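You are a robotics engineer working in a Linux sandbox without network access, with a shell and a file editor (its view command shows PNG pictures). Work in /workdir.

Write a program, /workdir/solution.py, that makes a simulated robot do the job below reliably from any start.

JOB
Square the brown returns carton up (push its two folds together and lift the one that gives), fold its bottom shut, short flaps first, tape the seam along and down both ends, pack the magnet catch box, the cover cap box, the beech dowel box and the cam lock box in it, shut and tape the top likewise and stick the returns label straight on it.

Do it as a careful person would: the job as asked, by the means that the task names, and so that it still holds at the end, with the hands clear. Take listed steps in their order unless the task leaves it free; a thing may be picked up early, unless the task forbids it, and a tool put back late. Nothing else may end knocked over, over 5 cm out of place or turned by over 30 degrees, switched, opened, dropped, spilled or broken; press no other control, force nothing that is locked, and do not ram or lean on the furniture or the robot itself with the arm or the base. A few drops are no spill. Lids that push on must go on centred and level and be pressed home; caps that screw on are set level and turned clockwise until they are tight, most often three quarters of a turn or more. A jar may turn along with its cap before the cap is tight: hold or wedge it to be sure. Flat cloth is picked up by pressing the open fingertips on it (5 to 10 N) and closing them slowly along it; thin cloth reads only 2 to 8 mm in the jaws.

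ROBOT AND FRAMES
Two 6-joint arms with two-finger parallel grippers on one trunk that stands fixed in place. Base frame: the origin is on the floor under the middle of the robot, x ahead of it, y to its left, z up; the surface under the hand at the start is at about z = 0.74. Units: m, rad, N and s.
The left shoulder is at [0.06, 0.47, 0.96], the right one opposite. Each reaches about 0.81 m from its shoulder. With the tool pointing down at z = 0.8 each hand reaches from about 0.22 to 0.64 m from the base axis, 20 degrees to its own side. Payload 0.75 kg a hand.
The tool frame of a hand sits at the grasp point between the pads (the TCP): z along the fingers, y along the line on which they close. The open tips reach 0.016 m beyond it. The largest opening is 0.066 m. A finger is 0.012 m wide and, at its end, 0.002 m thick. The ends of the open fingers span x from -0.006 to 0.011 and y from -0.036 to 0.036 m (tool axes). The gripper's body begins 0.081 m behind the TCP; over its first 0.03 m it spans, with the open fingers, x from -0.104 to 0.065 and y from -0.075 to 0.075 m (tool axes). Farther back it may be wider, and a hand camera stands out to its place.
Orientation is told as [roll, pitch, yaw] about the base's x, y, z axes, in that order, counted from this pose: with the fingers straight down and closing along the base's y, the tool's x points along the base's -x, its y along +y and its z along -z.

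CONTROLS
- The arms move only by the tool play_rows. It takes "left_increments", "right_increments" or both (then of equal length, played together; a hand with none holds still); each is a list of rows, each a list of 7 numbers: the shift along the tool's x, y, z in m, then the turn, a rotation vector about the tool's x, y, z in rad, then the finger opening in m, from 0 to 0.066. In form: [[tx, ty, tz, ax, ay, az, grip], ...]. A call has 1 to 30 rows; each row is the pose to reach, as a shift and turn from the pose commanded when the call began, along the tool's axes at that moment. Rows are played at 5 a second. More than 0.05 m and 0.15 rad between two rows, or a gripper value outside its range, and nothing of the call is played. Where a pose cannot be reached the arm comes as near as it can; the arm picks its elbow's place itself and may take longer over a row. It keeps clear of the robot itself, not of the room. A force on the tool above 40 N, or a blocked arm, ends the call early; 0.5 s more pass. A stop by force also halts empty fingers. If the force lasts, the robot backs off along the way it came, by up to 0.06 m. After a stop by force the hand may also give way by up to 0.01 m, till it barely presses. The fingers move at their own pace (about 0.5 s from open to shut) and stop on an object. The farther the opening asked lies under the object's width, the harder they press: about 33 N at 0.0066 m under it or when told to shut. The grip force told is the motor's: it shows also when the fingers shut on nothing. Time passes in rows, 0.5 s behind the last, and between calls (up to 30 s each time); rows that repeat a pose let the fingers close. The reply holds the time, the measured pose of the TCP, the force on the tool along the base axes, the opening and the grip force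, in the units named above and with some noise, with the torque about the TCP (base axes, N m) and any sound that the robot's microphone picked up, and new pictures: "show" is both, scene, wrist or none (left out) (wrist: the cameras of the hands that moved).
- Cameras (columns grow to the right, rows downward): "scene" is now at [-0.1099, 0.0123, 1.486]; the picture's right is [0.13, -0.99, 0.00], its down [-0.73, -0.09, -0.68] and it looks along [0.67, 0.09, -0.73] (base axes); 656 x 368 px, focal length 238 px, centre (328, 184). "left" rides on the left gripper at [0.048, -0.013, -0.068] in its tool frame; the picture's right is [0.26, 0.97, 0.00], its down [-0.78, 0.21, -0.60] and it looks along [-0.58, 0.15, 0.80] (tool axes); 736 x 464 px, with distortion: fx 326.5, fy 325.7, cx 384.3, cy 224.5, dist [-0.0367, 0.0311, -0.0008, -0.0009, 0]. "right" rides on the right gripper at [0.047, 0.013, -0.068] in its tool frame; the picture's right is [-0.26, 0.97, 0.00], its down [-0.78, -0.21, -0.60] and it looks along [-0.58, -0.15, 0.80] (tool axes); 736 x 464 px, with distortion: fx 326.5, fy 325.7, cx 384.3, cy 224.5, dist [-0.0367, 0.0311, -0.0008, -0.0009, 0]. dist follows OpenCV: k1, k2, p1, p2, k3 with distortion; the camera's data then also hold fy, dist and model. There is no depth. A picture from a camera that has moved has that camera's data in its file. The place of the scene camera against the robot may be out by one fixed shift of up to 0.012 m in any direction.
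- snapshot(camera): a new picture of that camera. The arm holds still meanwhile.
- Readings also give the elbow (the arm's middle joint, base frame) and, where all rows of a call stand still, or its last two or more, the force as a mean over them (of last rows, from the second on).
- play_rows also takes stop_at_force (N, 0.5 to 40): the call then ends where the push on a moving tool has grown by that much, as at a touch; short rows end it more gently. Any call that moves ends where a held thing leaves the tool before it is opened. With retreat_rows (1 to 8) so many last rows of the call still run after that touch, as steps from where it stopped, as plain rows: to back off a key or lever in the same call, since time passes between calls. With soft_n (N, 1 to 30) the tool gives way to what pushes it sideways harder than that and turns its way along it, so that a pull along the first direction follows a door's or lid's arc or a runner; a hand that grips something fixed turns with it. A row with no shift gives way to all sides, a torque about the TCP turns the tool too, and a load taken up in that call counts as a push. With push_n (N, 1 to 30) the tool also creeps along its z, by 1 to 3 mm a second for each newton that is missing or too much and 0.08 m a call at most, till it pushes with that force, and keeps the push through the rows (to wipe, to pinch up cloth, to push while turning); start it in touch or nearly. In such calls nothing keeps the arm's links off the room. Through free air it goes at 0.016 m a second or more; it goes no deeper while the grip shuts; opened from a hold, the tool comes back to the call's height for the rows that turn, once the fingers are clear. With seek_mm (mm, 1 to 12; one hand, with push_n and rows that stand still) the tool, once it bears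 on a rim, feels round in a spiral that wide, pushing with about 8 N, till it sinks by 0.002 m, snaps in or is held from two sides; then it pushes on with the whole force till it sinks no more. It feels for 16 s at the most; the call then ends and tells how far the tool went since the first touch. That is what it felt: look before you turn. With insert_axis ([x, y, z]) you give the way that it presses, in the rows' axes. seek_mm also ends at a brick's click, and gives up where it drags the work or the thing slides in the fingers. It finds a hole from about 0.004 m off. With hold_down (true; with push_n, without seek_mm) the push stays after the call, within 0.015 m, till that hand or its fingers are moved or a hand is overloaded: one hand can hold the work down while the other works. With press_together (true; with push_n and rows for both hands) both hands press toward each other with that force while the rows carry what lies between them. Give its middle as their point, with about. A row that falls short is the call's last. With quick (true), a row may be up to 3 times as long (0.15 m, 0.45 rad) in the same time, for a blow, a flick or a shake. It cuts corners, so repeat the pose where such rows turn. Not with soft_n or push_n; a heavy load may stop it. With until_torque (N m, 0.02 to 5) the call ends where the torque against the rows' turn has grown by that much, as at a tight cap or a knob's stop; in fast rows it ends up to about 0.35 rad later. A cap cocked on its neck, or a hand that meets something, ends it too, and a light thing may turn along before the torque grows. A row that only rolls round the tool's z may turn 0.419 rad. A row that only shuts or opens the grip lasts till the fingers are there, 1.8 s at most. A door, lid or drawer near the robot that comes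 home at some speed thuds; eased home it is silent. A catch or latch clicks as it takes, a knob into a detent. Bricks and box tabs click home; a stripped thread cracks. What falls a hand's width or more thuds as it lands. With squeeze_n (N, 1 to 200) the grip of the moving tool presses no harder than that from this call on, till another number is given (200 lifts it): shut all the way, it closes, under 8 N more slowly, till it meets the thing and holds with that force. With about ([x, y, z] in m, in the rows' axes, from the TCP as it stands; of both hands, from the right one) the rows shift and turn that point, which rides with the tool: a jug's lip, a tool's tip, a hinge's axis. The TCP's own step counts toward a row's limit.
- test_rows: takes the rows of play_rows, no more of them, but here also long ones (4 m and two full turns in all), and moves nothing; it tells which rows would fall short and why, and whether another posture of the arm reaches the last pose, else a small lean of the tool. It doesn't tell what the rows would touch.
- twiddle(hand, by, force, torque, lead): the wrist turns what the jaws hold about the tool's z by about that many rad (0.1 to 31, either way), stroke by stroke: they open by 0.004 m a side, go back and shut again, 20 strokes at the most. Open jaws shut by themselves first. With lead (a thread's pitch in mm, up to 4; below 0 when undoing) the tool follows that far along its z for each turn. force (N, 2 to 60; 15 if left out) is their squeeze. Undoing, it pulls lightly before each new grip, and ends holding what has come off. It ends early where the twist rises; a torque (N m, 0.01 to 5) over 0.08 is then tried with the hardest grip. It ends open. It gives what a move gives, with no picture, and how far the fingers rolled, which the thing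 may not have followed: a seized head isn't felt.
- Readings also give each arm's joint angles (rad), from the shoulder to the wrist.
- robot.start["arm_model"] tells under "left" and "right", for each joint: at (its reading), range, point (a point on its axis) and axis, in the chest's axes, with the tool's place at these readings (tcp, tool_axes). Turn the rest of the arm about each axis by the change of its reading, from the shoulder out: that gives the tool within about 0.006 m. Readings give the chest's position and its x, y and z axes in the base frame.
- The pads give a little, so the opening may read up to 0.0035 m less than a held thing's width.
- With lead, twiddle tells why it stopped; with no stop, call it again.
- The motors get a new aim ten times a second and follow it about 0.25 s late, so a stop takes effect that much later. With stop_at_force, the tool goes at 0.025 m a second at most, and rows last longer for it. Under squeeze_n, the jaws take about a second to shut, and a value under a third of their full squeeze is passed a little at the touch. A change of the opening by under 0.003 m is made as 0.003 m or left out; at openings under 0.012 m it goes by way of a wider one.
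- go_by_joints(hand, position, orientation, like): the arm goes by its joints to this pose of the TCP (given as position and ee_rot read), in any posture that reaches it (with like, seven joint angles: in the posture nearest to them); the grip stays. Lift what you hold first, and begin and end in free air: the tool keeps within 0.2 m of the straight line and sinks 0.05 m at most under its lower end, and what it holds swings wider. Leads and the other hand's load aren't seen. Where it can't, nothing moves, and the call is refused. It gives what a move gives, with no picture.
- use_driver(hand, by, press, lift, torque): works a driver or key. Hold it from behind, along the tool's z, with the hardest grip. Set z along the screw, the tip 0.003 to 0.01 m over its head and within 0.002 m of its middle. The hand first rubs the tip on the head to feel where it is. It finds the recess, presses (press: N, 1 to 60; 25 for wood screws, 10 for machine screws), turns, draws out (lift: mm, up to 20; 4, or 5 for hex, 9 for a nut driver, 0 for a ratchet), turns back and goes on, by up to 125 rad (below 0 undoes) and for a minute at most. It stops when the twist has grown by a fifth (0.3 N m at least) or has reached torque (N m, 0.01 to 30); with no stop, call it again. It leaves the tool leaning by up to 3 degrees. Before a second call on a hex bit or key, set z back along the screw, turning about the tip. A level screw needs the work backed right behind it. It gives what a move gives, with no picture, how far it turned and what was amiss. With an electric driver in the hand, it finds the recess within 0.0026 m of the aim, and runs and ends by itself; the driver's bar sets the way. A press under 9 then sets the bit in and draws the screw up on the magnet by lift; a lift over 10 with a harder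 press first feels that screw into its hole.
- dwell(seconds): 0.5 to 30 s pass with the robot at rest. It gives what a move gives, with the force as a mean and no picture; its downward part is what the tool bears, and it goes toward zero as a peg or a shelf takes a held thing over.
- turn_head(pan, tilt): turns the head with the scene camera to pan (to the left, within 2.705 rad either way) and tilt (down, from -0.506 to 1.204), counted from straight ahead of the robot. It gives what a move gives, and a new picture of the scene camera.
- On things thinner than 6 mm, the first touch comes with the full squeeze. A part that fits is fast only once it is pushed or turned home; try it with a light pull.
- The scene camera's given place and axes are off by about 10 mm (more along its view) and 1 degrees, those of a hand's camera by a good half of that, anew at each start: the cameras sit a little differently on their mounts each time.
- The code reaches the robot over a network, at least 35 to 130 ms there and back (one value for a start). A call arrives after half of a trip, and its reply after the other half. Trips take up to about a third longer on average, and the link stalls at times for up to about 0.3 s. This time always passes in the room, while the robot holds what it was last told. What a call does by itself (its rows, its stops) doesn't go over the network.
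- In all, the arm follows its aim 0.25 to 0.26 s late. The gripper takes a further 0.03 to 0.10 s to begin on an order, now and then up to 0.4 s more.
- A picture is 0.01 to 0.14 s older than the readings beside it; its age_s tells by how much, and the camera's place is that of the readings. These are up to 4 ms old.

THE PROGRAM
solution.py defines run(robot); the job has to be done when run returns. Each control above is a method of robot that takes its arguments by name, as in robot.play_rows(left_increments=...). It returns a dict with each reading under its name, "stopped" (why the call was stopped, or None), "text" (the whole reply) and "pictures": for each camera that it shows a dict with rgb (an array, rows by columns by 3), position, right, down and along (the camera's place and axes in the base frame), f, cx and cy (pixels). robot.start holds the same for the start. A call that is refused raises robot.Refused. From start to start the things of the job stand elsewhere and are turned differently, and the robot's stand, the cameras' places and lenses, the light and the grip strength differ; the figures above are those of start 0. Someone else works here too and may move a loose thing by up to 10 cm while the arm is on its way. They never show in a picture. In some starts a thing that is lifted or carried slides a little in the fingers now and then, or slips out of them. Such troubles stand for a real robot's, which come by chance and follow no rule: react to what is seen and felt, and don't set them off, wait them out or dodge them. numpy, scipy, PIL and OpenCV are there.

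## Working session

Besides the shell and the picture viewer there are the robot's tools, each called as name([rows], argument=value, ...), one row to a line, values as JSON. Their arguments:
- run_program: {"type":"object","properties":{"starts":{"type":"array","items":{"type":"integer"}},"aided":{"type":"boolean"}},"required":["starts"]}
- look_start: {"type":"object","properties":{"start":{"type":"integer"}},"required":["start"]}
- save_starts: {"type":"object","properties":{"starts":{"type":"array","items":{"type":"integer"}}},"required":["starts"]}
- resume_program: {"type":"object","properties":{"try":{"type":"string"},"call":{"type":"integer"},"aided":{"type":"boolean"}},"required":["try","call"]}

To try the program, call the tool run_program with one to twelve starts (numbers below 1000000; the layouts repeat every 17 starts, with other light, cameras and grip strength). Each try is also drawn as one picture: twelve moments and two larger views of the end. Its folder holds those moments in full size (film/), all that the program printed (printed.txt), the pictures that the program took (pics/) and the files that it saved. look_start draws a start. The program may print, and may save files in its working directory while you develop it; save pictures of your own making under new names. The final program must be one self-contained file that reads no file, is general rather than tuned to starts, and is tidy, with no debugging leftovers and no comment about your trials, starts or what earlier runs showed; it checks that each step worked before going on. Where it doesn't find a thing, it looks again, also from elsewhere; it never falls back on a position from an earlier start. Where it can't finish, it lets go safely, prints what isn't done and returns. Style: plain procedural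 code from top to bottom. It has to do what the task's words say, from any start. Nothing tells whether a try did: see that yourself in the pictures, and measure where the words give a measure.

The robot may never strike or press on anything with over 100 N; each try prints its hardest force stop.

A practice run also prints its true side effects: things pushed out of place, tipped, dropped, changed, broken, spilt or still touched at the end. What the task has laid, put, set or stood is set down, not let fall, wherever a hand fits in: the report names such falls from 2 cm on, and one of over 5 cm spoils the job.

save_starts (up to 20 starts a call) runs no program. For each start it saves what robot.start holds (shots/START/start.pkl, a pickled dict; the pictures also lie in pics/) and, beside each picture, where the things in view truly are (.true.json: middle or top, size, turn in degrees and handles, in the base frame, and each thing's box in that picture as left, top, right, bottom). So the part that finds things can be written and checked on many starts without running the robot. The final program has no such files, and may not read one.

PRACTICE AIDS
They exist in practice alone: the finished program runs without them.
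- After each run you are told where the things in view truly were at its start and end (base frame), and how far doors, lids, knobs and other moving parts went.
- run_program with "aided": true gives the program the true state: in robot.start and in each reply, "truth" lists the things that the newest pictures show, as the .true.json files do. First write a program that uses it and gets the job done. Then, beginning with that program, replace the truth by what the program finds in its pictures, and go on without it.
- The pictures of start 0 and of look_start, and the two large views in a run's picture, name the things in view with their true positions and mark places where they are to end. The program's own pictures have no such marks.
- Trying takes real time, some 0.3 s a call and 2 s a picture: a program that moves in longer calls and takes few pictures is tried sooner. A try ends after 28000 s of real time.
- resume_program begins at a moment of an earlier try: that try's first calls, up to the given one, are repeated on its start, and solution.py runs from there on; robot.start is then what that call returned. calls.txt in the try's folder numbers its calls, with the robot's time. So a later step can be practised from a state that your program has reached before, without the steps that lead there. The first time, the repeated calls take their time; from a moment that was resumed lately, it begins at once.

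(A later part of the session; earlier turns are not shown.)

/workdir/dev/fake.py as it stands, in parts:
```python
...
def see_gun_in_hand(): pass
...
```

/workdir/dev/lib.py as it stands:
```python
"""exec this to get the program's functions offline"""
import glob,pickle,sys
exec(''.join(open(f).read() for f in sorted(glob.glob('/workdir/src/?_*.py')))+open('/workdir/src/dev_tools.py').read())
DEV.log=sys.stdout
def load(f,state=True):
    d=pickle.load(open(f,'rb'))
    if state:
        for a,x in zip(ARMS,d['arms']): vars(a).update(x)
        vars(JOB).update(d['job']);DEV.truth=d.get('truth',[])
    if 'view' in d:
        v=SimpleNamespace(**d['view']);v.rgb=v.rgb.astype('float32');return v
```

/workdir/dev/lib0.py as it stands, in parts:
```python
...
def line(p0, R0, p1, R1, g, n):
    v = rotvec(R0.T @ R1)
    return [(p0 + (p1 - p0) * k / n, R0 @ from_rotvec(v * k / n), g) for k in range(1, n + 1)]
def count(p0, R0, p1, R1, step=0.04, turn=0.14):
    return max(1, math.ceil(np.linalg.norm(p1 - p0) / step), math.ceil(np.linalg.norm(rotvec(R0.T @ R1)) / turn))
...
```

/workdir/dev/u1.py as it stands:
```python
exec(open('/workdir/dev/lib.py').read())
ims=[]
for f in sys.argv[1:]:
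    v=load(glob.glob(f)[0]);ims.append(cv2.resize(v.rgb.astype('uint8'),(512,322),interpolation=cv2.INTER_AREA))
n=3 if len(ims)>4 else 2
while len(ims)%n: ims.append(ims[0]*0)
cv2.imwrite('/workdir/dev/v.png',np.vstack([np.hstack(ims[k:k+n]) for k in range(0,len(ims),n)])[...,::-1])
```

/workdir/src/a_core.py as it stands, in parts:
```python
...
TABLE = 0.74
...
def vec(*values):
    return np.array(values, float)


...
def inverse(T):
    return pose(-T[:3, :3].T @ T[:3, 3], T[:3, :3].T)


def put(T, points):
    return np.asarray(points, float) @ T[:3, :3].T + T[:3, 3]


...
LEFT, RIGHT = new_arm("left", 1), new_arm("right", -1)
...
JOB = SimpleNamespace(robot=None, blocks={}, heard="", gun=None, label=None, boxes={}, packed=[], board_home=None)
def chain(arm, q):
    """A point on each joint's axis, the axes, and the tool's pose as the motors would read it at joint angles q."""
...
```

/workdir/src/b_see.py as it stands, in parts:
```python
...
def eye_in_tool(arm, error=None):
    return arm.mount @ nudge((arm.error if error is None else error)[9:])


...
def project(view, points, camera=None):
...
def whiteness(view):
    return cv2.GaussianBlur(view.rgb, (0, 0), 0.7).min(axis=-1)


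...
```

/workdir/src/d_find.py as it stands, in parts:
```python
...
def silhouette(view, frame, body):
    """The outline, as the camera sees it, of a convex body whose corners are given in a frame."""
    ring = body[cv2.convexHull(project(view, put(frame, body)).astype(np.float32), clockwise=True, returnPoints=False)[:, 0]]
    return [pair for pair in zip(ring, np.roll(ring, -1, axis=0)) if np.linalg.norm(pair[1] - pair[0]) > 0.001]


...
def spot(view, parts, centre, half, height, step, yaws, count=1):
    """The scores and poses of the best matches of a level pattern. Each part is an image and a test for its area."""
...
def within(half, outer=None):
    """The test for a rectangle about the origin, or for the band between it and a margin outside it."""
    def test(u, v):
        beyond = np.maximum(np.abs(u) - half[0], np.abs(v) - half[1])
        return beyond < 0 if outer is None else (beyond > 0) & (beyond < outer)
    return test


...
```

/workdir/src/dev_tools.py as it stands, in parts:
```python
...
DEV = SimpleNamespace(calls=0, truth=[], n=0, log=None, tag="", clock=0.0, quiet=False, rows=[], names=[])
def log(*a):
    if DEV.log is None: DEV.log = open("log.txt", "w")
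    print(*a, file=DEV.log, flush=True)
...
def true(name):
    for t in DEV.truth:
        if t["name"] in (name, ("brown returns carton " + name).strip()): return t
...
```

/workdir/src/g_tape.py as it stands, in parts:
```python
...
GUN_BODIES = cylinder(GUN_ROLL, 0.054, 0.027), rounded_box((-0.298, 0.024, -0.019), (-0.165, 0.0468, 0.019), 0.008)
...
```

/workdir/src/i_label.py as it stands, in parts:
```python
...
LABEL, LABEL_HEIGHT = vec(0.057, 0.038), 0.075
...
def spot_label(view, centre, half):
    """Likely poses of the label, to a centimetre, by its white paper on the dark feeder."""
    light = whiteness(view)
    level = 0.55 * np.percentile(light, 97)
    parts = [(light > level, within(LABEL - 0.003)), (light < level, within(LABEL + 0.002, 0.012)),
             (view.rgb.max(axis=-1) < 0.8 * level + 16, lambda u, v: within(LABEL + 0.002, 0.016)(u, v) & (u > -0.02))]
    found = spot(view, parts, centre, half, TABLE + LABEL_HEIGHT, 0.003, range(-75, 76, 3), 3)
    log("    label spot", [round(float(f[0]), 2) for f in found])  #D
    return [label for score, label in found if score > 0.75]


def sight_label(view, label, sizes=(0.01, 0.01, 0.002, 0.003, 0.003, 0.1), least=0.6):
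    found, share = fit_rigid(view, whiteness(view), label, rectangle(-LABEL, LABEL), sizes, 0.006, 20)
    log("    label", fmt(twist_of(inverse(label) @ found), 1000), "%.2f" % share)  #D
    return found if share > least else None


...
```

View /workdir/dev/v.png

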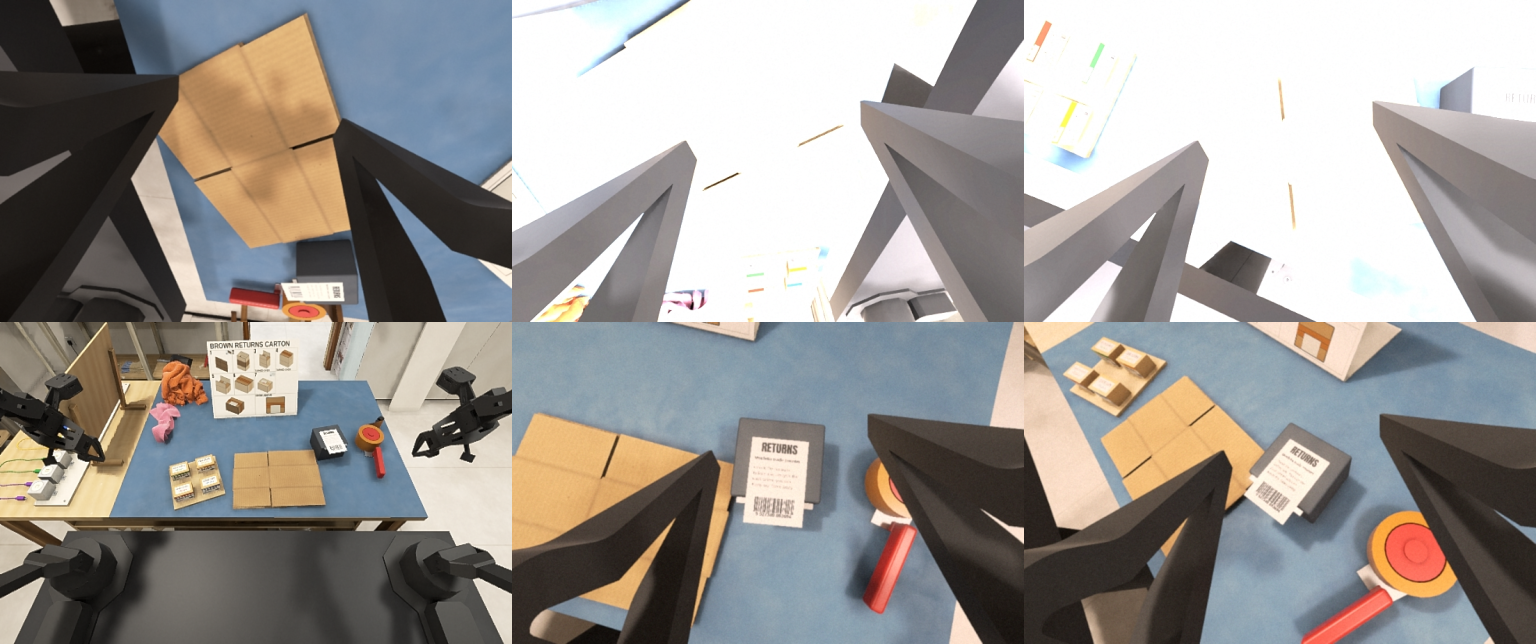

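```bash
cd /workdir && ls shots | tr '\n' ' '; ls runs/080_start5/pics | head -5; python3 - <<'E'
exec(open('/workdir/dev/lib.py').read())
fs=sorted(glob.glob('runs/080_start5/v*r_*.pkl'))
print(len(fs),[int(np.median(load(f,False).rgb)) for f in fs[:24]+fs[-6:]])
import json
print(open(sorted(glob.glob('runs/080_start5/pics/*right.json'))[3]).read()[:600])
for d in sorted(glob.glob('shots/*'),key=lambda s:int(s.split('/')[1])):
    st=pickle.load(open(d+'/start.pkl','rb'))
    print(d[6:],*["%s %d/%d"%(k[0],np.median(p['rgb']),100*np.mean(np.asarray(p['rgb']).min(-1)>250)) for k,p in st['pictures'].items()],end=' | ')
for r in sorted(glob.glob('runs/080_start*')):
    print(); print(r,[[int(np.median(load(f,False).rgb)) for f in sorted(glob.glob(r+'/v0[012]*%s_calibrate.pkl'%c))[:4]] for c in 'lr'],end='')
ims=[cv2.resize(np.asarray(pickle.load(open('shots/5/start.pkl','rb'))['pictures'][k]['rgb']),(512,322)) for k in ('left','right')]
cv2.imwrite('dev/v.png',np.hstack(ims)[...,::-1])
E
```

```text
0 1 10 11 12 13 14 15 16 2 3 4 5 6 7 8 9 000_left.json
000_left.png
000_right.json
000_right.png
000_scene.json
90 [254, 254, 254, 254, 254, 254, 254, 254, 254, 254, 254, 254, 254, 254, 254, 254, 254, 254, 253, 254, 254, 254, 254, 254, 254, 254, 254, 254, 253, 254]
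{"position": [0.4786, -0.1603, 1.0541], "right": [-0.4947, -0.8604, -0.1222], "down": [-0.8165, 0.4121, 0.4044], "along": [-0.2975, 0.2998, -0.9064], "f": 326.5, "cx": 384.3, "cy": 224.5, "fy": 325.7, "dist": [-0.0367, 0.0311, -0.0008, -0.0009, 0], "model": "radial", "age_s": 0.139}
0 s 87/0 r 117/0 l 111/0 | 1 s 102/0 r 110/0 l 116/0 | 2 s 130/0 r 141/0 l 124/0 | 3 s 82/0 r 107/0 l 99/0 | 4 s 80/0 r 113/0 l 120/0 | 5 s 86/0 r 254/67 l 112/0 | 6 s 90/0 r 94/0 l 99/0 | 7 s 92/0 r 118/0 l 99/0 | 8 s 87/0 r 124/3 l 91/0 | 9 s 82/0 r 100/0 l 118/0 | 10 s 83/0 r 97/0 l 95/0 | 11 s 89/0 r 90/0 l 98/0 | 12 s 79/0 r 109/0 l 85/0 | 13 s 99/0 r 145/7 l 119/0 | 14 s 111/0 r 104/0 l 135/1 | 15 s 112/0 r 148/8 l 136/4 | 16 s 73/0 r 98/0 l 102/0 | 
runs/080_start1 [[105, 101, 108, 125], [118, 135, 139, 146]]
runs/080_start10 [[106, 103, 96, 93], [97, 92, 89, 96]]
runs/080_start13 [[122, 112, 114, 120], [117, 127, 130, 132]]
runs/080_start14 [[120, 117, 120, 127], [113, 120, 127, 125]]
runs/080_start2 [[128, 128, 132, 124], [126, 131, 135, 148]]
runs/080_start3 [[94, 94, 95, 107], [108, 95, 92, 102]]
runs/080_start5 [[110, 108, 119, 122], [254, 254, 254, 254]]
runs/080_start8 [[82, 95, 113, 101], [99, 109, 121, 103]]
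```

View /workdir/dev/v.png

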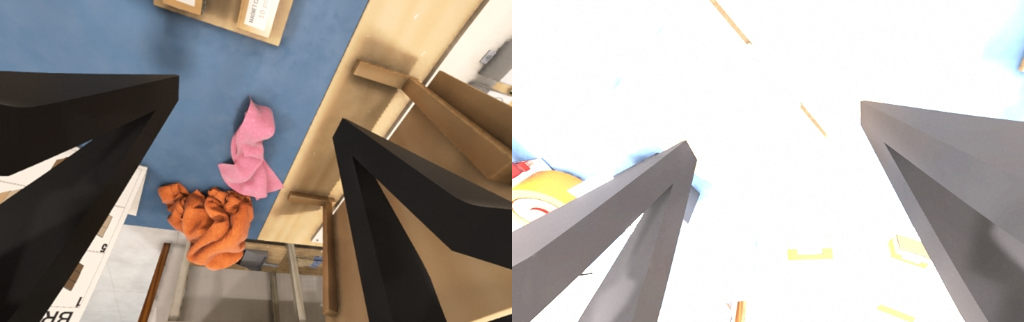

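save_starts(starts=[22,39,56,73,90,17,18,19,20,21,23,24,25,26,27,28,29,30,31,32])

```text
shots/22: start.pkl, pics/000_scene.true.json, pics/000_right.true.json, pics/000_left.true.json
shots/39: start.pkl, pics/000_scene.true.json, pics/000_right.true.json, pics/000_left.true.json
shots/56: start.pkl, pics/000_scene.true.json, pics/000_right.true.json, pics/000_left.true.json
shots/73: start.pkl, pics/000_scene.true.json, pics/000_right.true.json, pics/000_left.true.json
shots/90: start.pkl, pics/000_scene.true.json, pics/000_right.true.json, pics/000_left.true.json
shots/17: start.pkl, pics/000_scene.true.json, pics/000_right.true.json, pics/000_left.true.json
shots/18: start.pkl, pics/000_scene.true.json, pics/000_right.true.json, pics/000_left.true.json
shots/19: start.pkl, pics/000_scene.true.json, pics/000_right.true.json, pics/000_left.true.json
shots/20: start.pkl, pics/000_scene.true.json, pics/000_right.true.json, pics/000_left.true.json
shots/21: start.pkl, pics/000_scene.true.json, pics/000_right.true.json, pics/000_left.true.json
shots/23: start.pkl, pics/000_scene.true.json, pics/000_right.true.json, pics/000_left.true.json
shots/24: start.pkl, pics/000_scene.true.json, pics/000_right.true.json, pics/000_left.true.json
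shots/25: start.pkl, pics/000_scene.true.json, pics/000_right.true.json, pics/000_left.true.json
shots/26: start.pkl, pics/000_scene.true.json, pics/000_right.true.json, pics/000_left.true.json
shots/27: start.pkl, pics/000_scene.true.json, pics/000_right.true.json, pics/000_left.true.json
shots/28: start.pkl, pics/000_scene.true.json, pics/000_right.true.json, pics/000_left.true.json
shots/29: start.pkl, pics/000_scene.true.json, pics/000_right.true.json, pics/000_left.true.json
shots/30: start.pkl, pics/000_scene.true.json, pics/000_right.true.json, pics/000_left.true.json
shots/31: start.pkl, pics/000_scene.true.json, pics/000_right.true.json, pics/000_left.true.json
shots/32: start.pkl, pics/000_scene.true.json, pics/000_right.true.json, pics/000_left.true.json
```

```bash
cd /workdir; python3 - <<'E'
import pickle,glob,numpy as np
for d in sorted(glob.glob('shots/*'),key=lambda s:int(s.split('/')[1]))[17:]:
    st=pickle.load(open(d+'/start.pkl','rb'))
    print(d[6:],*["%s %d/%d"%(k[0],np.median(p['rgb']),100*np.mean(np.asarray(p['rgb']).min(-1)>250)) for k,p in st['pictures'].items()],end=' | ')
E
```

```text
17 s 90/0 r 111/0 l 78/0 | 18 s 94/0 r 96/0 l 112/0 | 19 s 72/0 r 113/2 l 88/0 | 20 s 86/0 r 115/0 l 117/2 | 21 s 104/0 r 125/0 l 127/0 | 22 s 93/0 r 137/0 l 109/0 | 23 s 96/0 r 132/0 l 119/0 | 24 s 105/0 r 115/0 l 108/0 | 25 s 71/0 r 95/0 l 87/0 | 26 s 86/0 r 100/0 l 108/0 | 27 s 86/0 r 129/0 l 112/0 | 28 s 85/0 r 90/0 l 121/1 | 29 s 89/0 r 116/0 l 113/0 | 30 s 90/0 r 109/0 l 99/0 | 31 s 85/0 r 107/0 l 117/0 | 32 s 90/0 r 111/0 l 96/0 | 39 s 101/0 r 130/0 l 113/0 | 56 s 87/0 r 113/0 l 109/0 | 73 s 106/0 r 150/5 l 126/0 | 90 s 107/1 r 119/0 l 102/0 | 
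```

```bash
cd /workdir && python3 - <<'E'
def sub(f,a,b):
    s=open(f).read(); assert s.count(a)==1,(f,a,s.count(a)); open(f,'w').write(s.replace(a,b))
sub('src/i_label.py','''    light = whiteness(view)
    level = 0.55 * np.percentile(light, 97)
    parts = [(light > level, within(LABEL - 0.003)), (light < level, within(LABEL + 0.002, 0.012)),
             (view.rgb.max(axis=-1) < 0.8 * level + 16, lambda u, v: within(LABEL + 0.002, 0.016)(u, v) & (u > -0.02))]
    found = spot(view, parts, centre, half, TABLE + LABEL_HEIGHT, 0.003, range(-75, 76, 3), 3)
''','''    light, bright, found = whiteness(view), cv2.GaussianBlur(view.rgb, (0, 0), 0.7).max(axis=-1), []
    for level in np.percentile(light, 99) * vec(0.4, 0.55, 0.7):
        parts = [((light > level) & (light > 0.72 * bright), within(LABEL - 0.003)), (light < level, within(LABEL + 0.002, 0.012)),
                 (bright < level, lambda u, v: within(LABEL + 0.002, 0.016)(u, v) & (u > -0.02))]
        found = max(found, spot(view, parts, centre, half, TABLE + LABEL_HEIGHT, 0.003, range(-75, 76, 3), 3),
                    key=lambda each: each[0][0] if each else 0)
''')
E
cat > dev/l1.py <<'E'
exec(open('/workdir/dev/lib.py').read())
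import io,re
for r in sorted(glob.glob('runs/0[78][0-9]_start*')):
    lines=open(r+'/log.txt').read().split('\n'); out=[]
    for a,b in zip(lines,lines[1:]):
        if 'label spot' in b and len(out)<3:
            f=r+'/'+a.split()[0]+'.pkl'; v=load(f); DEV.log=io.StringIO(); t=true('returns label')
            if t is None: continue
            scene='s_' in a.split()[0][:6]
            c=spot_label(v,*(((0.42,0.0),0.75) if scene else (t['centre'][:2],0.25)))
            got=c[0] if scene and c else (sight_label(v,c[0]) if c else None)
            out.append('%s %s %s'%('s' if scene else 'r',DEV.log.getvalue().split('\n')[0][15:],None if got is None else round(1000*np.linalg.norm(got[:2,3]-t['centre'][:2]))))
    if out: print(r[5:],' | '.join(out))
E
python3 dev/l1.py
```

```text
074_start3 s [0.95, 0.8, 0.79] 5 | r [0.95, 0.66, 0.62] 3
076_start0 s [0.94, 0.79, 0.79] 2 | r [0.96, 0.67, 0.61] 5
076_start14 s [0.95, 0.82, 0.8] 9 | r [0.94, 0.68, 0.66] 8
076_start3 s [0.95, 0.8, 0.79] 5 | r [0.96, 0.66, 0.64] 2
076_start8 s [0.96, 0.86, 0.8] 10 | r [0.95, 0.62, 0.6] 6
080_start1 s [0.94, 0.79, 0.79] 13 | r [0.95, 0.76, 0.75] 11 | s [0.95, 0.8, 0.79] 13
080_start10 s [0.95, 0.79, 0.79] 7 | r [0.96, 0.71, 0.65] 2
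080_start13 s [0.95, 0.84, 0.79] 9 | r [0.96, 0.72, 0.66] 3
080_start14 s [0.95, 0.8, 0.8] 9 | r [0.95, 0.68, 0.65] 8
080_start2 s [0.96, 0.79, 0.79] 7 | r [0.95, 0.68, 0.59] 4 | r [] None
080_start3 s [0.95, 0.8, 0.79] 5 | r [0.96, 0.66, 0.65] 2
080_start8 s [0.95, 0.86, 0.8] 10 | r [0.96, 0.63, 0.62] 6
```

```bash
cd /workdir && for s in 3 14 1; do echo "## $s"; sed -n '/^== tape_seam2/,$p' runs/080_start$s/log.txt | grep -B2 -A7 "snap" | grep -v "^  v" | cut -c1-175 | grep -A9 -m1 "heard" ; done
```

```text
## 3
    !! None heard: snap, rip
  R [121 0 -48] off [-3.1 9.7 -37.4] pull 1.1 aside -0.2 w21.6 e5 -43  snap, rip
    598 r p[0.237 0.223 0.946] e[-1.3 1.0 3.9] r[0.2 0.4 0.1] f[-0 -13 -1] w21.6 q[1.6 1.0 1.0 1.3 -1.0 -1.9]
    599 r p[0.249 0.207 0.905] e[0.1 -1.0 -63.1] r[-6.2 -0.4 -0.1] f[-0 -2 1] w21.6 q[1.5 1.0 1.1 1.2 -1.0 -1.7]
    !! stopped in row 3 (right hand): the arm was blocked; the commanded pose is now the measured one stopped in row 3 (right hand): the arm was blocked; the commanded pose is
   TROUBLE stopped in row 3 (right hand): the arm was blocked; the commanded pose is now the measured one
FAILED <run_path>.Trouble: stopped in row 3 (right hand): the arm was blocked; the commanded pose is now the measured one ['line 2373, in persist', 'line 1777, in tape_seam', 
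## 14
    !! None heard: snap
  R [121 0 -48] off [-3.3 -0.4 1.3] pull -1.5 aside -1.2 w22.0 e5 -34 p rip snap
    628 r p[0.251 0.208 0.954] e[1.0 0.6 2.4] r[0.1 0.5 -0.3] f[-1 -12 -2] w22.0 q[1.6 1.0 1.0 1.2 -1.0 -1.9]
    629 r p[0.256 0.198 0.930] e[-0.3 -1.2 -41.4] r[-3.6 0.5 -0.2] f[0 26 -17] w22.0 q[1.5 1.0 1.1 1.2 -1.0 -1.8]
    630 r p[0.261 0.191 0.917] e[-2.1 1.7 -72.3] r[-8.1 -0.9 -0.3] f[-0 -10 -2] w22.0 q[1.5 1.0 1.2 1.2 -0.9 -1.7]
    !! stopped in row 3 (right hand): the arm was blocked; the commanded pose is now the measured one stopped in row 3 (right hand): the arm was blocked; the commanded pose is
   TROUBLE stopped in row 3 (right hand): the arm was blocked; the commanded pose is now the measured one
FAILED <run_path>.Trouble: stopped in row 3 (right hand): the arm was blocked; the commanded pose is now the measured one ['line 2373, in persist', 'line 1777, in tape_seam', 
## 1
    !! None heard: snap
  R [121 0 -48] off [-0.7 -0.1 2.7] pull -0.3 aside -2.2 w21.8 e5 -24 p rip snap
    617 r p[0.250 0.188 0.962] e[-2.4 -1.0 1.9] r[0.2 0.6 -0.0] f[0 -12 -1] w21.8 q[1.5 0.9 1.2 1.2 -1.0 -1.5]
    618 r p[0.254 0.187 0.970] e[0.4 -0.5 -5.3] r[-0.4 0.5 -0.3] f[0 14 -9] w21.8 q[1.5 0.9 1.2 1.3 -1.0 -1.5]
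    619 r p[0.256 0.184 0.982] e[0.7 -0.6 -6.8] r[-0.4 0.5 -0.4] f[1 15 -9] w21.8 q[1.5 0.8 1.2 1.3 -1.0 -1.4]
    620 r p[0.255 0.184 1.005] e[0.3 -0.8 -6.9] r[-0.6 0.8 -0.2] f[-0 -1 -9] w21.8 q[1.5 0.8 1.2 1.3 -1.0 -1.5]
    621 r p[0.256 0.184 1.028] e[1.1 -0.5 -7.2] r[-0.6 0.7 -0.6] f[-0 -2 -9] w21.8 q[1.5 0.7 1.2 1.3 -1.0 -1.6]
    622 r p[0.255 0.184 1.051] e[0.5 -1.0 -7.5] r[-0.4 0.5 -0.3] f[-1 -1 -8] w21.8 q[1.5 0.7 1.2 1.4 -1.0 -1.6]
    623 l p[0.396 0.076 0.847] e[1.7 1.5 -0.8] r[-0.2 1.1 1.7] f[2 2 10] w65.9 q[0.7 0.6 1.4 0.5 1.2 1.5]
```

```bash
cd /workdir && cat > dev/r1.py <<'E'
import pickle,sys,numpy as np
np.set_printoptions(precision=0,suppress=True,linewidth=200)
rows=pickle.load(open(sys.argv[1]+'/rows.pkl','rb'));a,b=int(sys.argv[2]),int(sys.argv[3])
for n,name,q,aim,c,f,t,drag,push,load in rows:
    if a<=n<=b: print(n,name[0],'q',np.round(q,2).tolist(),'cmd-q',1000*(c-q),'f',f,'t',np.round(t,1).tolist())
E
python3 dev/r1.py runs/080_start3 594 599; python3 dev/r1.py runs/080_start14 626 630; tail -4 runs/080_start3/calls.txt | cut -c1-200; ls runs/080_start3/film | tail -4; grep -n "^    [0-9]* [lr] p" runs/080_start*/log.txt | awk '{ if (match($0,/e\[[^]]*\]/)) { split(substr($0,RSTART+2,RLENGTH-3),a," "); if (a[3]<-15) print } }' | cut -c1-170
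```

```text
594 r q [1.54, 1.02, 1.0, 1.25, -1.0, -2.02] cmd-q [ -7. -18.   3. -17.  -5.  -9.] f [-1.  2. -2.] t [0.2, 0.2, 0.3]
595 r q [1.54, 1.04, 1.0, 1.23, -1.0, -1.98] cmd-q [ -6. -12. -10. -17. -13. -22.] f [-0. -3. -1.] t [0.3, 0.5, 0.2]
597 r q [1.53, 1.02, 1.11, 1.2, -1.0, -1.8] cmd-q [ -16. -115.    0.  -13.   -8.  -43.] f [ -3.  31. -18.] t [0.6, 0.6, -0.4]
598 r q [1.55, 1.02, 0.98, 1.25, -0.99, -1.9] cmd-q [  1. -19. -11. -12.  -4. -11.] f [ -0. -13.  -1.] t [0.3, 0.0, -0.2]
599 r q [1.53, 1.02, 1.09, 1.23, -0.98, -1.73] cmd-q [  -3. -162.    8.  -15.   -1.   16.] f [-0. -2.  1.] t [-0.0, -0.2, 0.0]
626 r q [1.55, 1.0, 1.08, 1.14, -0.97, -1.96] cmd-q [-12. -69.   1. -22.  -4. -20.] f [-2. 16. -9.] t [0.4, 0.4, -0.2]
627 r q [1.53, 0.92, 1.18, 1.1, -0.96, -1.82] cmd-q [-11. -71.  -2. -11.  -7. -34.] f [-2. 15. -9.] t [0.6, 0.5, -0.1]
628 r q [1.55, 0.98, 1.05, 1.17, -0.96, -1.89] cmd-q [  3. -23.  -7. -16.  -2.  -9.] f [ -1. -12.  -2.] t [0.3, 0.0, -0.1]
629 r q [1.54, 0.97, 1.12, 1.16, -0.95, -1.77] cmd-q [  -4. -124.   -1.  -19.    2.   -5.] f [  0.  26. -17.] t [0.2, 0.1, -0.2]
630 r q [1.53, 0.97, 1.15, 1.16, -0.95, -1.7] cmd-q [  -8. -183.   22.  -26.    4.   49.] f [ -0. -10.  -2.] t [0.2, -0.0, -0.1]
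596 1097.0 s snapshot
597 1098.4 s play_rows
598 1099.4 s play_rows
599 1100.9 s play_rows
08_962s.png
09_1007s.png
10_1079s.png
11_1101s.png
runs/080_start1/log.txt:38:    28 l p[0.285 0.166 0.884] e[-86.1 37.0 -112.6] r[-27.3 44.7 55.6] f[0 -0 -4] w65.9 q[0.9 0.1 2.0 0.1 1.0 -0.6]
runs/080_start1/log.txt:72:    53 r p[0.307 -0.232 0.892] e[-65.8 -44.5 -104.4] r[24.6 35.8 -51.2] f[-0 0 -5] w65.9 q[0.8 0.0 2.1 -0.1 0.9 -0.6]
runs/080_start1/log.txt:457:    262 r p[0.564 -0.226 1.106] e[21.7 -31.2 -23.5] r[-23.2 -12.5 -8.0] f[3 1 -8] w21.8 q[0.3 0.1 2.0 -0.5 -0.5 0.3]
runs/080_start10/log.txt:38:    28 l p[0.315 0.167 0.886] e[-76.6 33.8 -110.5] r[-28.2 41.6 53.2] f[1 0 -5] w66.0 q[0.9 0.2 1.9 0.0 0.9 -0.6]
runs/080_start10/log.txt:72:    53 r p[0.333 -0.221 0.896] e[-59.1 -39.8 -101.8] r[25.6 34.5 -49.0] f[1 0 -3] w66.0 q[0.8 0.1 2.0 -0.1 0.9 -0.7]
runs/080_start13/log.txt:39:    28 l p[0.243 0.038 0.890] e[-100.3 21.1 -106.5] r[-21.3 47.7 37.9] f[-4 8 -1] w66.0 q[1.1 0.4 1.6 0.1 1.1 -0.7]
runs/080_start13/log.txt:73:    53 r p[0.277 -0.348 0.886] e[-66.5 -46.9 -111.0] r[30.7 37.7 -70.6] f[1 0 -4] w66.0 q[0.5 -0.2 2.4 -0.0 0.9 -0.7]
runs/080_start13/log.txt:395:    216 r p[0.570 -0.257 1.091] e[36.2 -58.3 -36.3] r[19.7 24.7 -12.7] f[10 4 -6] w21.6 q[0.3 0.1 2.0 -0.5 -0.4 1.1]
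runs/080_start14/log.txt:38:    28 l p[0.222 0.019 0.890] e[-104.0 21.5 -106.7] r[-19.0 48.3 34.0] f[-3 7 -1] w66.1 q[1.2 0.4 1.5 0.1 1.1 -0.7]
runs/080_start14/log.txt:72:    53 r p[0.271 -0.367 0.896] e[-57.4 -48.0 -101.0] r[26.3 33.4 -61.9] f[0 -0 -4] w66.1 q[0.6 -0.3 2.4 -0.1 0.9 -0.7]
runs/080_start14/log.txt:121:    65 l p[0.406 0.251 0.947] e[-76.7 -40.2 -80.4] r[37.1 -44.6 -69.9] f[7 -3 -1] w66.1 q[0.3 0.1 1.8 0.5 1.1 0.4]
runs/080_start14/log.txt:195:    84 l p[0.405 0.250 0.946] e[-77.9 -41.1 -80.9] r[37.0 -44.3 -70.2] f[7 -3 -1] w66.1 q[0.4 0.1 1.8 0.5 1.1 0.4]
runs/080_start14/log.txt:559:    270 r p[0.584 -0.274 1.108] e[42.9 -72.6 -22.2] r[30.0 28.7 -15.9] f[9 2 -4] w21.7 q[0.3 0.1 2.0 -0.6 -0.4 1.2]
runs/080_start14/log.txt:1098:    578 r p[0.559 -0.226 1.029] e[41.1 -63.6 -24.9] r[26.0 28.4 -10.9] f[0 0 0] w21.7 q[0.5 0.2 2.1 -0.1 -0.5 0.8]
runs/080_start14/log.txt:1198:    629 r p[0.256 0.198 0.930] e[-0.3 -1.2 -41.4] r[-3.6 0.5 -0.2] f[0 26 -17] w22.0 q[1.5 1.0 1.1 1.2 -1.0 -1.8]
runs/080_start14/log.txt:1199:    630 r p[0.261 0.191 0.917] e[-2.1 1.7 -72.3] r[-8.1 -0.9 -0.3] f[-0 -10 -2] w22.0 q[1.5 1.0 1.2 1.2 -0.9 -1.7]
runs/080_start2/log.txt:38:    28 l p[0.255 0.110 0.893] e[-84.4 36.0 -104.1] r[-18.6 41.3 39.4] f[0 -0 -4] w65.9 q[1.1 0.2 1.8 -0.1 1.0 -0.6]
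runs/080_start2/log.txt:72:    53 r p[0.284 -0.295 0.898] e[-56.4 -50.3 -98.6] r[20.5 31.7 -49.5] f[1 2 -4] w65.9 q[0.8 -0.2 2.3 -0.2 0.9 -0.7]
runs/080_start2/log.txt:161:    89 r p[0.251 -0.653 1.046] e[127.5 -25.9 -22.3] r[-12.1 8.9 107.2] f[5 -2 1] w65.9 q[-0.5 -0.3 1.9 -0.3 1.7 -0.2]
runs/080_start2/log.txt:258:    135 r p[0.253 -0.653 1.047] e[129.3 -26.3 -21.3] r[-12.7 8.8 107.4] f[6 -3 2] w65.9 q[-0.5 -0.3 1.9 -0.3 1.6 -0.2]
runs/080_start2/log.txt:356:    181 r p[0.251 -0.653 1.048] e[126.7 -26.1 -20.2] r[-12.7 9.2 107.2] f[6 -4 2] w65.9 q[-0.5 -0.3 1.9 -0.3 1.7 -0.2]
runs/080_start3/log.txt:38:    28 l p[0.228 0.125 0.888] e[-91.1 41.8 -109.2] r[-17.2 43.7 42.1] f[0 1 -4] w66.0 q[1.1 0.2 1.9 -0.0 1.1 -0.6]
runs/080_start3/log.txt:72:    53 r p[0.263 -0.289 0.898] e[-58.6 -53.9 -99.2] r[17.4 32.1 -47.0] f[1 -0 -3] w66.0 q[0.9 -0.2 2.3 -0.2 1.0 -0.7]
runs/080_start3/log.txt:974:    554 r p[0.539 -0.189 1.042] e[17.2 -30.9 -15.1] r[16.2 19.3 -4.9] f[1 -0 0] w21.6 q[0.5 0.2 2.1 -0.1 -0.6 0.7]
runs/080_start3/log.txt:1058:    597 r p[0.246 0.204 0.901] e[-3.4 -1.8 -40.4] r[-2.6 1.1 0.2] f[-3 31 -18] w21.6 q[1.5 1.0 1.1 1.2 -1.0 -1.8]
runs/080_start3/log.txt:1062:    599 r p[0.249 0.207 0.905] e[0.1 -1.0 -63.1] r[-6.2 -0.4 -0.1] f[-0 -2 1] w21.6 q[1.5 1.0 1.1 1.2 -1.0 -1.7]
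runs/080_start5/log.txt:38:    28 l p[0.176 0.153 0.884] e[-106.1 54.0 -112.8] r[-13.3 47.2 45.6] f[0 1 -4] w66.0 q[1.2 0.1 2.0 0.1 1.1 -0.6]
runs/080_start5/log.txt:63:    53 r p[0.210 -0.287 0.890] e[-73.4 -64.8 -107.9] r[14.4 37.2 -51.8] f[0 0 -4] w66.0 q[1.0 -0.2 2.3 -0.1 1.1 -0.6]
runs/080_start5/log.txt:102:    80 l p[0.180 0.160 0.887] e[-104.3 53.9 -110.8] r[-13.8 46.4 46.7] f[0 1 -6] w66.0 q[1.2 0.1 2.0 0.1 1.1 -0.6]
runs/080_start5/log.txt:127:    105 r p[0.210 -0.287 0.890] e[-73.6 -65.4 -108.4] r[14.3 37.3 -51.9] f[1 0 -4] w66.0 q[1.0 -0.2 2.3 -0.1 1.1 -0.6]
runs/080_start5/log.txt:166:    132 l p[0.180 0.158 0.887] e[-104.7 52.4 -110.5] r[-13.8 46.2 46.4] f[-1 2 -5] w66.0 q[1.2 0.1 2.0 0.1 1.1 -0.6]
runs/080_start5/log.txt:191:    157 r p[0.210 -0.286 0.891] e[-74.0 -64.2 -107.5] r[14.4 37.6 -51.8] f[-0 1 -5] w66.0 q[1.0 -0.2 2.3 -0.1 1.1 -0.6]
runs/080_start5/log.txt:237:    191 l p[0.180 0.158 0.886] e[-105.1 52.5 -110.6] r[-13.7 46.3 46.5] f[1 1 -5] w66.0 q[1.2 0.1 2.0 0.1 1.1 -0.6]
runs/080_start5/log.txt:262:    216 r p[0.210 -0.287 0.890] e[-74.1 -64.4 -108.4] r[14.4 37.2 -52.1] f[0 1 -4] w66.0 q[1.0 -0.2 2.3 -0.1 1.1 -0.5]
runs/080_start5/log.txt:301:    243 l p[0.180 0.158 0.886] e[-105.0 52.3 -110.8] r[-13.8 46.3 46.4] f[0 2 -4] w66.0 q[1.2 0.1 2.0 0.1 1.1 -0.6]
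runs/080_start5/log.txt:326:    268 r p[0.211 -0.285 0.890] e[-73.0 -63.3 -107.9] r[14.4 37.1 -51.8] f[1 -0 -4] w66.0 q[1.0 -0.2 2.3 -0.1 1.1 -0.5]
runs/080_start5/log.txt:365:    295 l p[0.180 0.159 0.887] e[-104.6 53.0 -110.9] r[-13.7 46.5 46.5] f[-0 0 -6] w66.0 q[1.2 0.1 2.0 0.1 1.1 -0.6]
runs/080_start5/log.txt:390:    320 r p[0.211 -0.287 0.890] e[-73.3 -64.9 -107.9] r[14.3 37.2 -51.8] f[0 0 -5] w66.0 q[1.0 -0.2 2.3 -0.1 1.1 -0.6]
runs/080_start5/log.txt:436:    354 l p[0.179 0.159 0.888] e[-105.4 52.9 -109.9] r[-13.6 46.2 46.8] f[0 1 -6] w66.0 q[1.2 0.1 2.0 0.1 1.1 -0.6]
runs/080_start5/log.txt:461:    379 r p[0.210 -0.287 0.890] e[-74.2 -64.9 -108.8] r[14.2 37.0 -51.8] f[0 1 -4] w66.0 q[1.0 -0.2 2.3 -0.1 1.1 -0.5]
runs/080_start5/log.txt:500:    406 l p[0.180 0.158 0.887] e[-104.5 52.6 -110.6] r[-13.8 46.5 46.6] f[-1 1 -5] w66.0 q[1.2 0.1 2.0 0.1 1.1 -0.6]
runs/080_start5/log.txt:525:    431 r p[0.210 -0.287 0.890] e[-73.5 -64.4 -107.9] r[14.2 37.2 -51.9] f[0 1 -4] w66.0 q[1.0 -0.2 2.3 -0.1 1.1 -0.6]
runs/080_start5/log.txt:564:    458 l p[0.181 0.158 0.887] e[-104.2 52.7 -111.0] r[-13.9 46.4 46.5] f[-0 1 -5] w66.0 q[1.2 0.1 2.0 0.1 1.1 -0.6]
runs/080_start5/log.txt:589:    483 r p[0.210 -0.286 0.890] e[-73.9 -63.8 -108.6] r[14.3 37.2 -52.0] f[1 -0 -5] w66.0 q[1.0 -0.2 2.3 -0.1 1.1 -0.5]
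runs/080_start8/log.txt:66:    49 r p[0.215 -0.401 0.906] e[-50.6 -55.2 -91.9] r[14.6 29.8 -53.0] f[1 1 -5] w65.9 q[0.7 -0.6 2.6 -0.3 1.1 -0.7]
```

```bash
cd /workdir && cat > dev/r2.py <<'E'
exec(open('/workdir/dev/lib.py').read())
def grav(arm,q,load):
    points,axes,T=chain(arm,q); s,e,w=points[0],points[2],points[3]
    ms=((0.8,0.2*s+0.8*e),(0.8,0.4*e+0.6*w),(0.75,w+0.07*T[:3,2]),(0.1,put(T,(-0.08,0,-0.125))),(load[0],put(T,load[1])))
    return sum(axes[1]@np.cross(p-s,-9.8*m*Z) for m,p in ms)
D=[]
for r in sorted(glob.glob('runs/0[678][0-9]_start*')):
    try: rows=pickle.load(open(r+'/rows.pkl','rb'))
    except Exception: continue
    last={}
    for n,name,q,aim,c,f,t,drag,push,load in rows:
        arm=LEFT if name=='left' else RIGHT
        if name in last and np.abs(aim-q).max()<0.3 and aim[1]<last[name][1]-0.01:
            D.append((grav(arm,last[name],load),1000*(c-q)[1],1000*(last[name][1]-q[1]),name=='left',np.linalg.norm(push)))
            if D[-1][0]>10.9 and D[-1][1]<-80: print(r[5:],n,np.round(D[-1],1))
        last[name]=q
D=np.array(D)
for lo in np.arange(8,12.5,0.25):
    m=(D[:,0]>=lo)&(D[:,0]<lo+0.25)&(D[:,4]<1)
    if m.any(): print(lo,m.sum(),'left',int(D[m,3].sum()),'cmd-q median %.0f min %.0f'%(np.median(D[m,1]),D[m,1].min()))
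E
python3 dev/r2.py
```

```text
068_start3 651 [  11.  -206.5   11.     0.     0. ]
080_start14 629 [  11.8 -124.2    5.     0.     0. ]
080_start14 630 [  11.6 -183.4    2.     0.     0. ]
080_start3 597 [  11.8 -115.1   21.     0.     2.3]
080_start3 599 [  11.9 -161.5    0.     0.     0. ]
8.0 63 left 37 cmd-q median -38 min -90
8.25 48 left 35 cmd-q median -40 min -53
8.5 50 left 45 cmd-q median -46 min -62
8.75 53 left 36 cmd-q median -41 min -67
9.0 79 left 40 cmd-q median -44 min -78
9.25 97 left 52 cmd-q median -48 min -66
9.5 70 left 57 cmd-q median -47 min -66
9.75 58 left 48 cmd-q median -49 min -68
10.0 23 left 13 cmd-q median -47 min -68
10.25 15 left 15 cmd-q median -56 min -65
10.5 5 left 5 cmd-q median -58 min -69
10.75 4 left 0 cmd-q median -67 min -71
11.0 9 left 0 cmd-q median -71 min -206
11.5 1 left 0 cmd-q median -183 min -183
11.75 2 left 0 cmd-q median -143 min -162
```

```bash
cd /workdir; for s in 13 10; do echo "## $s"; sed -n '/^== tape_seam/,$p' runs/080_start$s/log.txt | grep -E "^  R|gun \[|carton r|taping" | cut -c3-120 | sed 's/flaps \[.*\] share/share/; s/ aside / a/; s/ pull / p/'; done; python3 dev/u1.py "$(ls runs/080_start13/v*r_tape_seam.pkl | tail -1)" "$(ls runs/080_start10/v*s_top.pkl | tail -1)" "$(ls runs/080_start10/v*s_b.pkl | tail -1)" "$(ls runs/080_start10/v*r_tape_seam.pkl | tail -1)"
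```

```text
## 13
  gun [-0.9 1.0 0.5 0.8 3.4 -4.2] 0.86
  gun [-1.0 1.6 0.8 -1.7 2.9 -0.7] 0.65
  carton r180 (0.386 -0.045 131.6) skew -1.9 share 0.90 ERR [10.8 0.5] -0.3 skew -2.1
 taping 1.0
  gun [-0.7 1.7 4.0 0.8 150.6 -2.3] 0.23
R [-126 0 -48] off [0.3 -0.3 -1.6] p0.0 a0.0 w21.6 e5 3 
R [-121 0 -48] off [6.6 1.6 -2.2] p0.0 a0.1 w21.6 e5 30 
R [-121 0 -34] off [7.0 0.3 -1.2] p1.0 a-0.3 w22.1 e5 36 
R [-121 0 -18] off [7.9 -0.4 0.3] p1.4 a-0.4 w22.1 e5 49 
R [-126 0 -18] off [2.8 -0.8 3.0] p1.3 a-0.3 w21.6 e5 7 
R [-126 0 -48] off [-1.6 0.2 3.6] p0.0 a-0.1 w21.6 e5 -4 
R [-121 0 -48] off [5.0 -0.7 5.1] p0.0 a-0.2 w21.8 e5 45 
R [-121 0 -34] off [9.8 -0.2 -0.7] p1.0 a0.0 w22.4 e5 45 
R [-121 0 -18] off [9.6 -1.0 0.2] p1.2 a0.1 w22.4 e5 58 
R [-126 0 -18] off [2.6 -0.2 2.3] p1.2 a0.3 w21.8 e5 -6 
R [-126 0 -48] off [-0.0 -0.4 3.0] p0.0 a0.4 w21.6 e5 -7 
R [-121 0 -48] off [9.3 1.2 2.7] p0.0 a0.5 w22.6 e5 51 
R [-121 0 -34] off [12.5 0.7 0.4] p1.0 a0.2 w23.4 e5 43 
R [-121 0 -18] off [12.6 1.1 0.0] p0.9 a-0.0 w23.4 e5 56 
R [-126 0 -18] off [-0.3 -0.0 1.9] p0.9 a-0.3 w22.1 e5 0 
## 10
  gun [-0.6 -0.3 0.7 -1.2 0.1 -3.5] 0.86
  gun [-2.6 0.2 1.6 -2.0 -6.9 -4.4] 0.71
  carton r180 (0.385 -0.043 132.2) skew -1.6 share 0.89 ERR [5.4 2.7] 0.0 skew -1.8
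 taping 1.0
  gun [-0.4 0.0 -0.8 -1.9 8.1 -2.8] 0.46
R [-126 0 -48] off [1.6 0.8 -3.9] p0.0 a0.0 w21.7 e5 -5 
R [-121 0 -48] off [7.4 0.4 -2.6] p0.0 a-0.2 w21.7 e5 32 
R [-121 0 -34] off [6.9 0.0 1.7] p1.0 a-0.3 w22.0 e5 28 
R [-121 0 -18] off [7.9 0.6 -0.4] p0.5 a-0.3 w22.0 e5 39 
R [-126 0 -18] off [3.2 -0.8 2.7] p0.6 a-0.5 w21.7 e5 4 
R [-126 0 -48] off [0.9 -0.2 1.9] p0.0 a-0.3 w21.7 e5 0 
R [-121 0 -48] off [7.8 0.4 2.1] p0.0 a-0.2 w22.2 e5 52 
R [-121 0 -34] off [10.4 0.2 1.4] p1.0 a-0.3 w22.7 e5 43  rip
R [-121 0 -18] off [11.7 0.4 -0.1] p0.6 a-0.4 w22.7 e5 48  rip
R [-121 0 -2] off [12.6 -0.5 2.0] p0.6 a-0.5 w22.7 e5 5  
R [-119 0 10] off [9.6 1.9 -1.9] p-0.0 a-0.4 w22.7 e5 20  
R [-113 0 20] off [9.4 -0.1 4.3] p0.6 a-0.8 w21.7 e5 -0  
R [-95 0 22] off [8.1 -0.9 0.6] p2.0 a-0.8 w21.7 e5 -8  
R [-92 0 17] off [-1.2 2.1 -10.8] p-0.4 a-0.6 w23.2 e5 -57   rip
R [-70 0 14] off [-2.1 1.9 -3.1] p-0.1 a-1.1 w23.5 e5 -59   rip rip
R [-45 0 14] off [-0.4 4.1 -4.1] p0.6 a-1.6 w23.8 e5 -45 ip rip rip
R [-20 0 14] off [1.2 -3.7 4.9] p0.5 a-2.6 w24.0 e5 -35 p rip, rip
R [10 0 14] off [-1.0 -3.7 6.3] p0.2 a-1.7 w24.0 e5 -23 p, rip rip
  carton r180 (0.384 -0.043 131.7) skew -1.6 share 0.81 ERR [5.5 3.5] -0.4 skew -1.7
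R [40 0 14] off [-0.0 -3.1 5.9] p0.4 a-0.7 w24.0 e5 -26 ip rip rip
  carton r180 (0.384 -0.043 131.6) skew -1.7 share 0.81 ERR [5.4 3.8] -0.5 skew -1.7
R [70 0 14] off [2.6 -2.0 6.5] p0.5 a0.0 w24.0 e5 -20 ip rip rip
  carton r180 (0.384 -0.043 131.8) skew -1.9 share 0.79 ERR [5.4 4.0] -0.2 skew -1.7
R [90 0 14] off [0.2 5.5 -14.6] p-0.3 a0.5 w24.0 e5 -17 p rip snap
R [95 0 14] off [2.3 4.6 -17.1] p-0.4 a-0.8 w23.5 e5 -19 p rip snap
R [103 0 14] off [-2.8 1.2 -10.4] p-1.0 a-2.0 w23.5 e5 -20 p rip snap
R [115 0 16] off [-1.8 0.7 2.2] p-0.2 a-2.3 w23.5 e5 -22 p rip snap
R [130 0 14] off [-0.8 -0.1 1.7] p0.3 a-2.4 w23.5 e5 -19 p rip snap
R [130 0 0] off [-1.9 -2.0 1.2] p0.3 a-2.4 w23.5 e5 -13 p rip snap
R [128 0 -12] off [-1.0 -1.2 -0.6] p0.7 a-1.9 w23.5 e5 -13 p rip snap
R [121 0 -14] off [-9.6 -0.1 -4.9] p0.5 a-1.6 w23.5 e5 -13 p rip snap
R [121 0 -30] off [-12.0 -3.0 10.0] p-1.0 a-1.6 w23.5 e5 -17 p rip snap
R [121 0 -30] off [-10.7 -0.8 -2.2] p2.0 a-0.8 w23.5 e5 -9 p rip snap
R [121 0 -48] off [-10.8 0.4 -3.7] p1.4 a-0.6 w23.5 e5 -13 p rip snap
R [121 0 -48] off [-10.1 -0.1 -2.6] p0.3 a-0.7 w23.5 e5 -12 p rip rip 
R [121 0 -48] off [-10.0 0.1 1.5] p-0.5 a-0.7 w23.5 e5 -1 p rip rip 
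R [121 0 -48] off [-10.8 0.1 -1.3] p-0.1 a-0.7 w23.5 e5 -7 p rip rip 
R [121 0 -48] off [-7.4 -0.2 2.1] p-0.5 a-0.8 w23.5 e5 -2 p rip rip 
R [121 0 -48] off [-2.9 0.8 2.6] p0.2 a-0.7 w23.5 e5 -7 p rip rip 
R [121 0 -48] off [2.8 0.2 5.3] p0.9 a-0.9 w23.5 e5 -21 p rip rip 
```

```bash
cd /workdir && python3 - <<'E'
import glob,re
for r in sorted(glob.glob('runs/080_start*'))+sorted(glob.glob('runs/076_start*')):
    for part in open(r+'/log.txt').read().split('== ')[1:]:
        if not part.startswith('tape_seam'): continue
        out=[];rip=False;w=[]
        for l in part.split('\n'):
            if 'heard' in l and 'rip' in l: rip=True
            m=re.match(r'  R \[(\S+) 0 (\S+)\] off \[(\S+) (\S+) (\S+)\].* w(\S+) e5 (\S+)',l)
            if m:
                x,z,ox,oy,oz,ww,e=map(float,m.groups()); w.append((x,ww,e))
                if x==-121 and z<-10: out.append('%d:%d%s'%(z,e,'*'*rip))
                rip=False
        piv=[l.split('[')[1].split()[4] for l in part.split('\n') if l.startswith('    gun [')]
        print(r[5:],' '.join(out),'| wmax A %.1f top %.1f'%(max([b for a,b,c in w if a<-100],default=0),max([b for a,b,c in w if a>-100],default=0)),'| piv',piv[1:])
E
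cat > dev/g1.py <<'E'
exec(open('/workdir/dev/lib.py').read())
ims=[]
for f in sys.argv[1:]:
    v=load(glob.glob(f)[0]); im=v.rgb.astype('uint8').copy()
    tool=v.camera@inverse(eye_in_tool(RIGHT)); g0=tool@inverse(JOB.hold)
    look=lambda a=None:v
    see_gun_in_hand(); g1=tool@inverse(JOB.hold)
    for g,c in ((g0,(0,255,0)),(g1,(255,255,0))):
        for body in GUN_BODIES:
            for a,b in silhouette(v,g,body):
                p=project(v,put(g,[a,b])); cv2.line(im,tuple(p[0].round().astype(int)),tuple(p[1].round().astype(int)),c,2)
    ims.append(cv2.resize(im,(490,309),interpolation=cv2.INTER_AREA))
n=min(3,len(ims))
while len(ims)%n: ims.append(ims[0]*0)
cv2.imwrite('/workdir/dev/v.png',np.vstack([np.hstack(ims[k:k+n]) for k in range(0,len(ims),n)])[...,::-1])
E
```

```text
080_start1 -48:25 -34:39 -18:52 -48:47* -34:41 -18:47* | wmax A 22.6 top 23.0 | piv ['13.5', '23.0']
080_start1 -48:32* -34:31 -18:42 | wmax A 22.1 top 24.3 | piv ['18.5', '2.1']
080_start10 -48:32 -34:28 -18:39 -48:52 -34:43* -18:48 | wmax A 22.7 top 24.0 | piv ['-6.9', '8.1']
080_start13 -48:30 -34:36 -18:49 -48:45 -34:45 -18:58 -48:51 -34:43 -18:56 | wmax A 23.4 top 0.0 | piv ['2.9', '150.6']
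080_start14 -48:21 -34:31 -18:39 -48:48* -34:40 -18:54 | wmax A 22.9 top 22.6 | piv ['33.2', '21.4']
080_start14 -48:24 -34:31 -18:25 -48:48* -34:35 -18:36* | wmax A 22.9 top 23.8 | piv ['27.3', '5.9']
080_start3 -48:30 -34:36* -18:44* | wmax A 21.8 top 22.0 | piv ['24.2', '15.8']
080_start3 -48:32 -34:43* -18:49* | wmax A 21.8 top 22.4 | piv ['18.1', '9.4']
080_start8 -48:28 -34:35* -18:53* | wmax A 21.8 top 22.7 | piv ['6.6', '5.3']
076_start14 -48:42 -34:48 -18:49 -48:45 -34:47 -18:49 -48:52 -34:51 -18:55 | wmax A 23.5 top 0.0 | piv ['4.1', '74.6']
076_start3 -48:29 -34:34* -18:49* | wmax A 21.8 top 22.2 | piv ['38.7', '33.4']
076_start8 -48:13 -34:35* -18:51 | wmax A 21.7 top 22.8 | piv ['10.3', '53.4']
```

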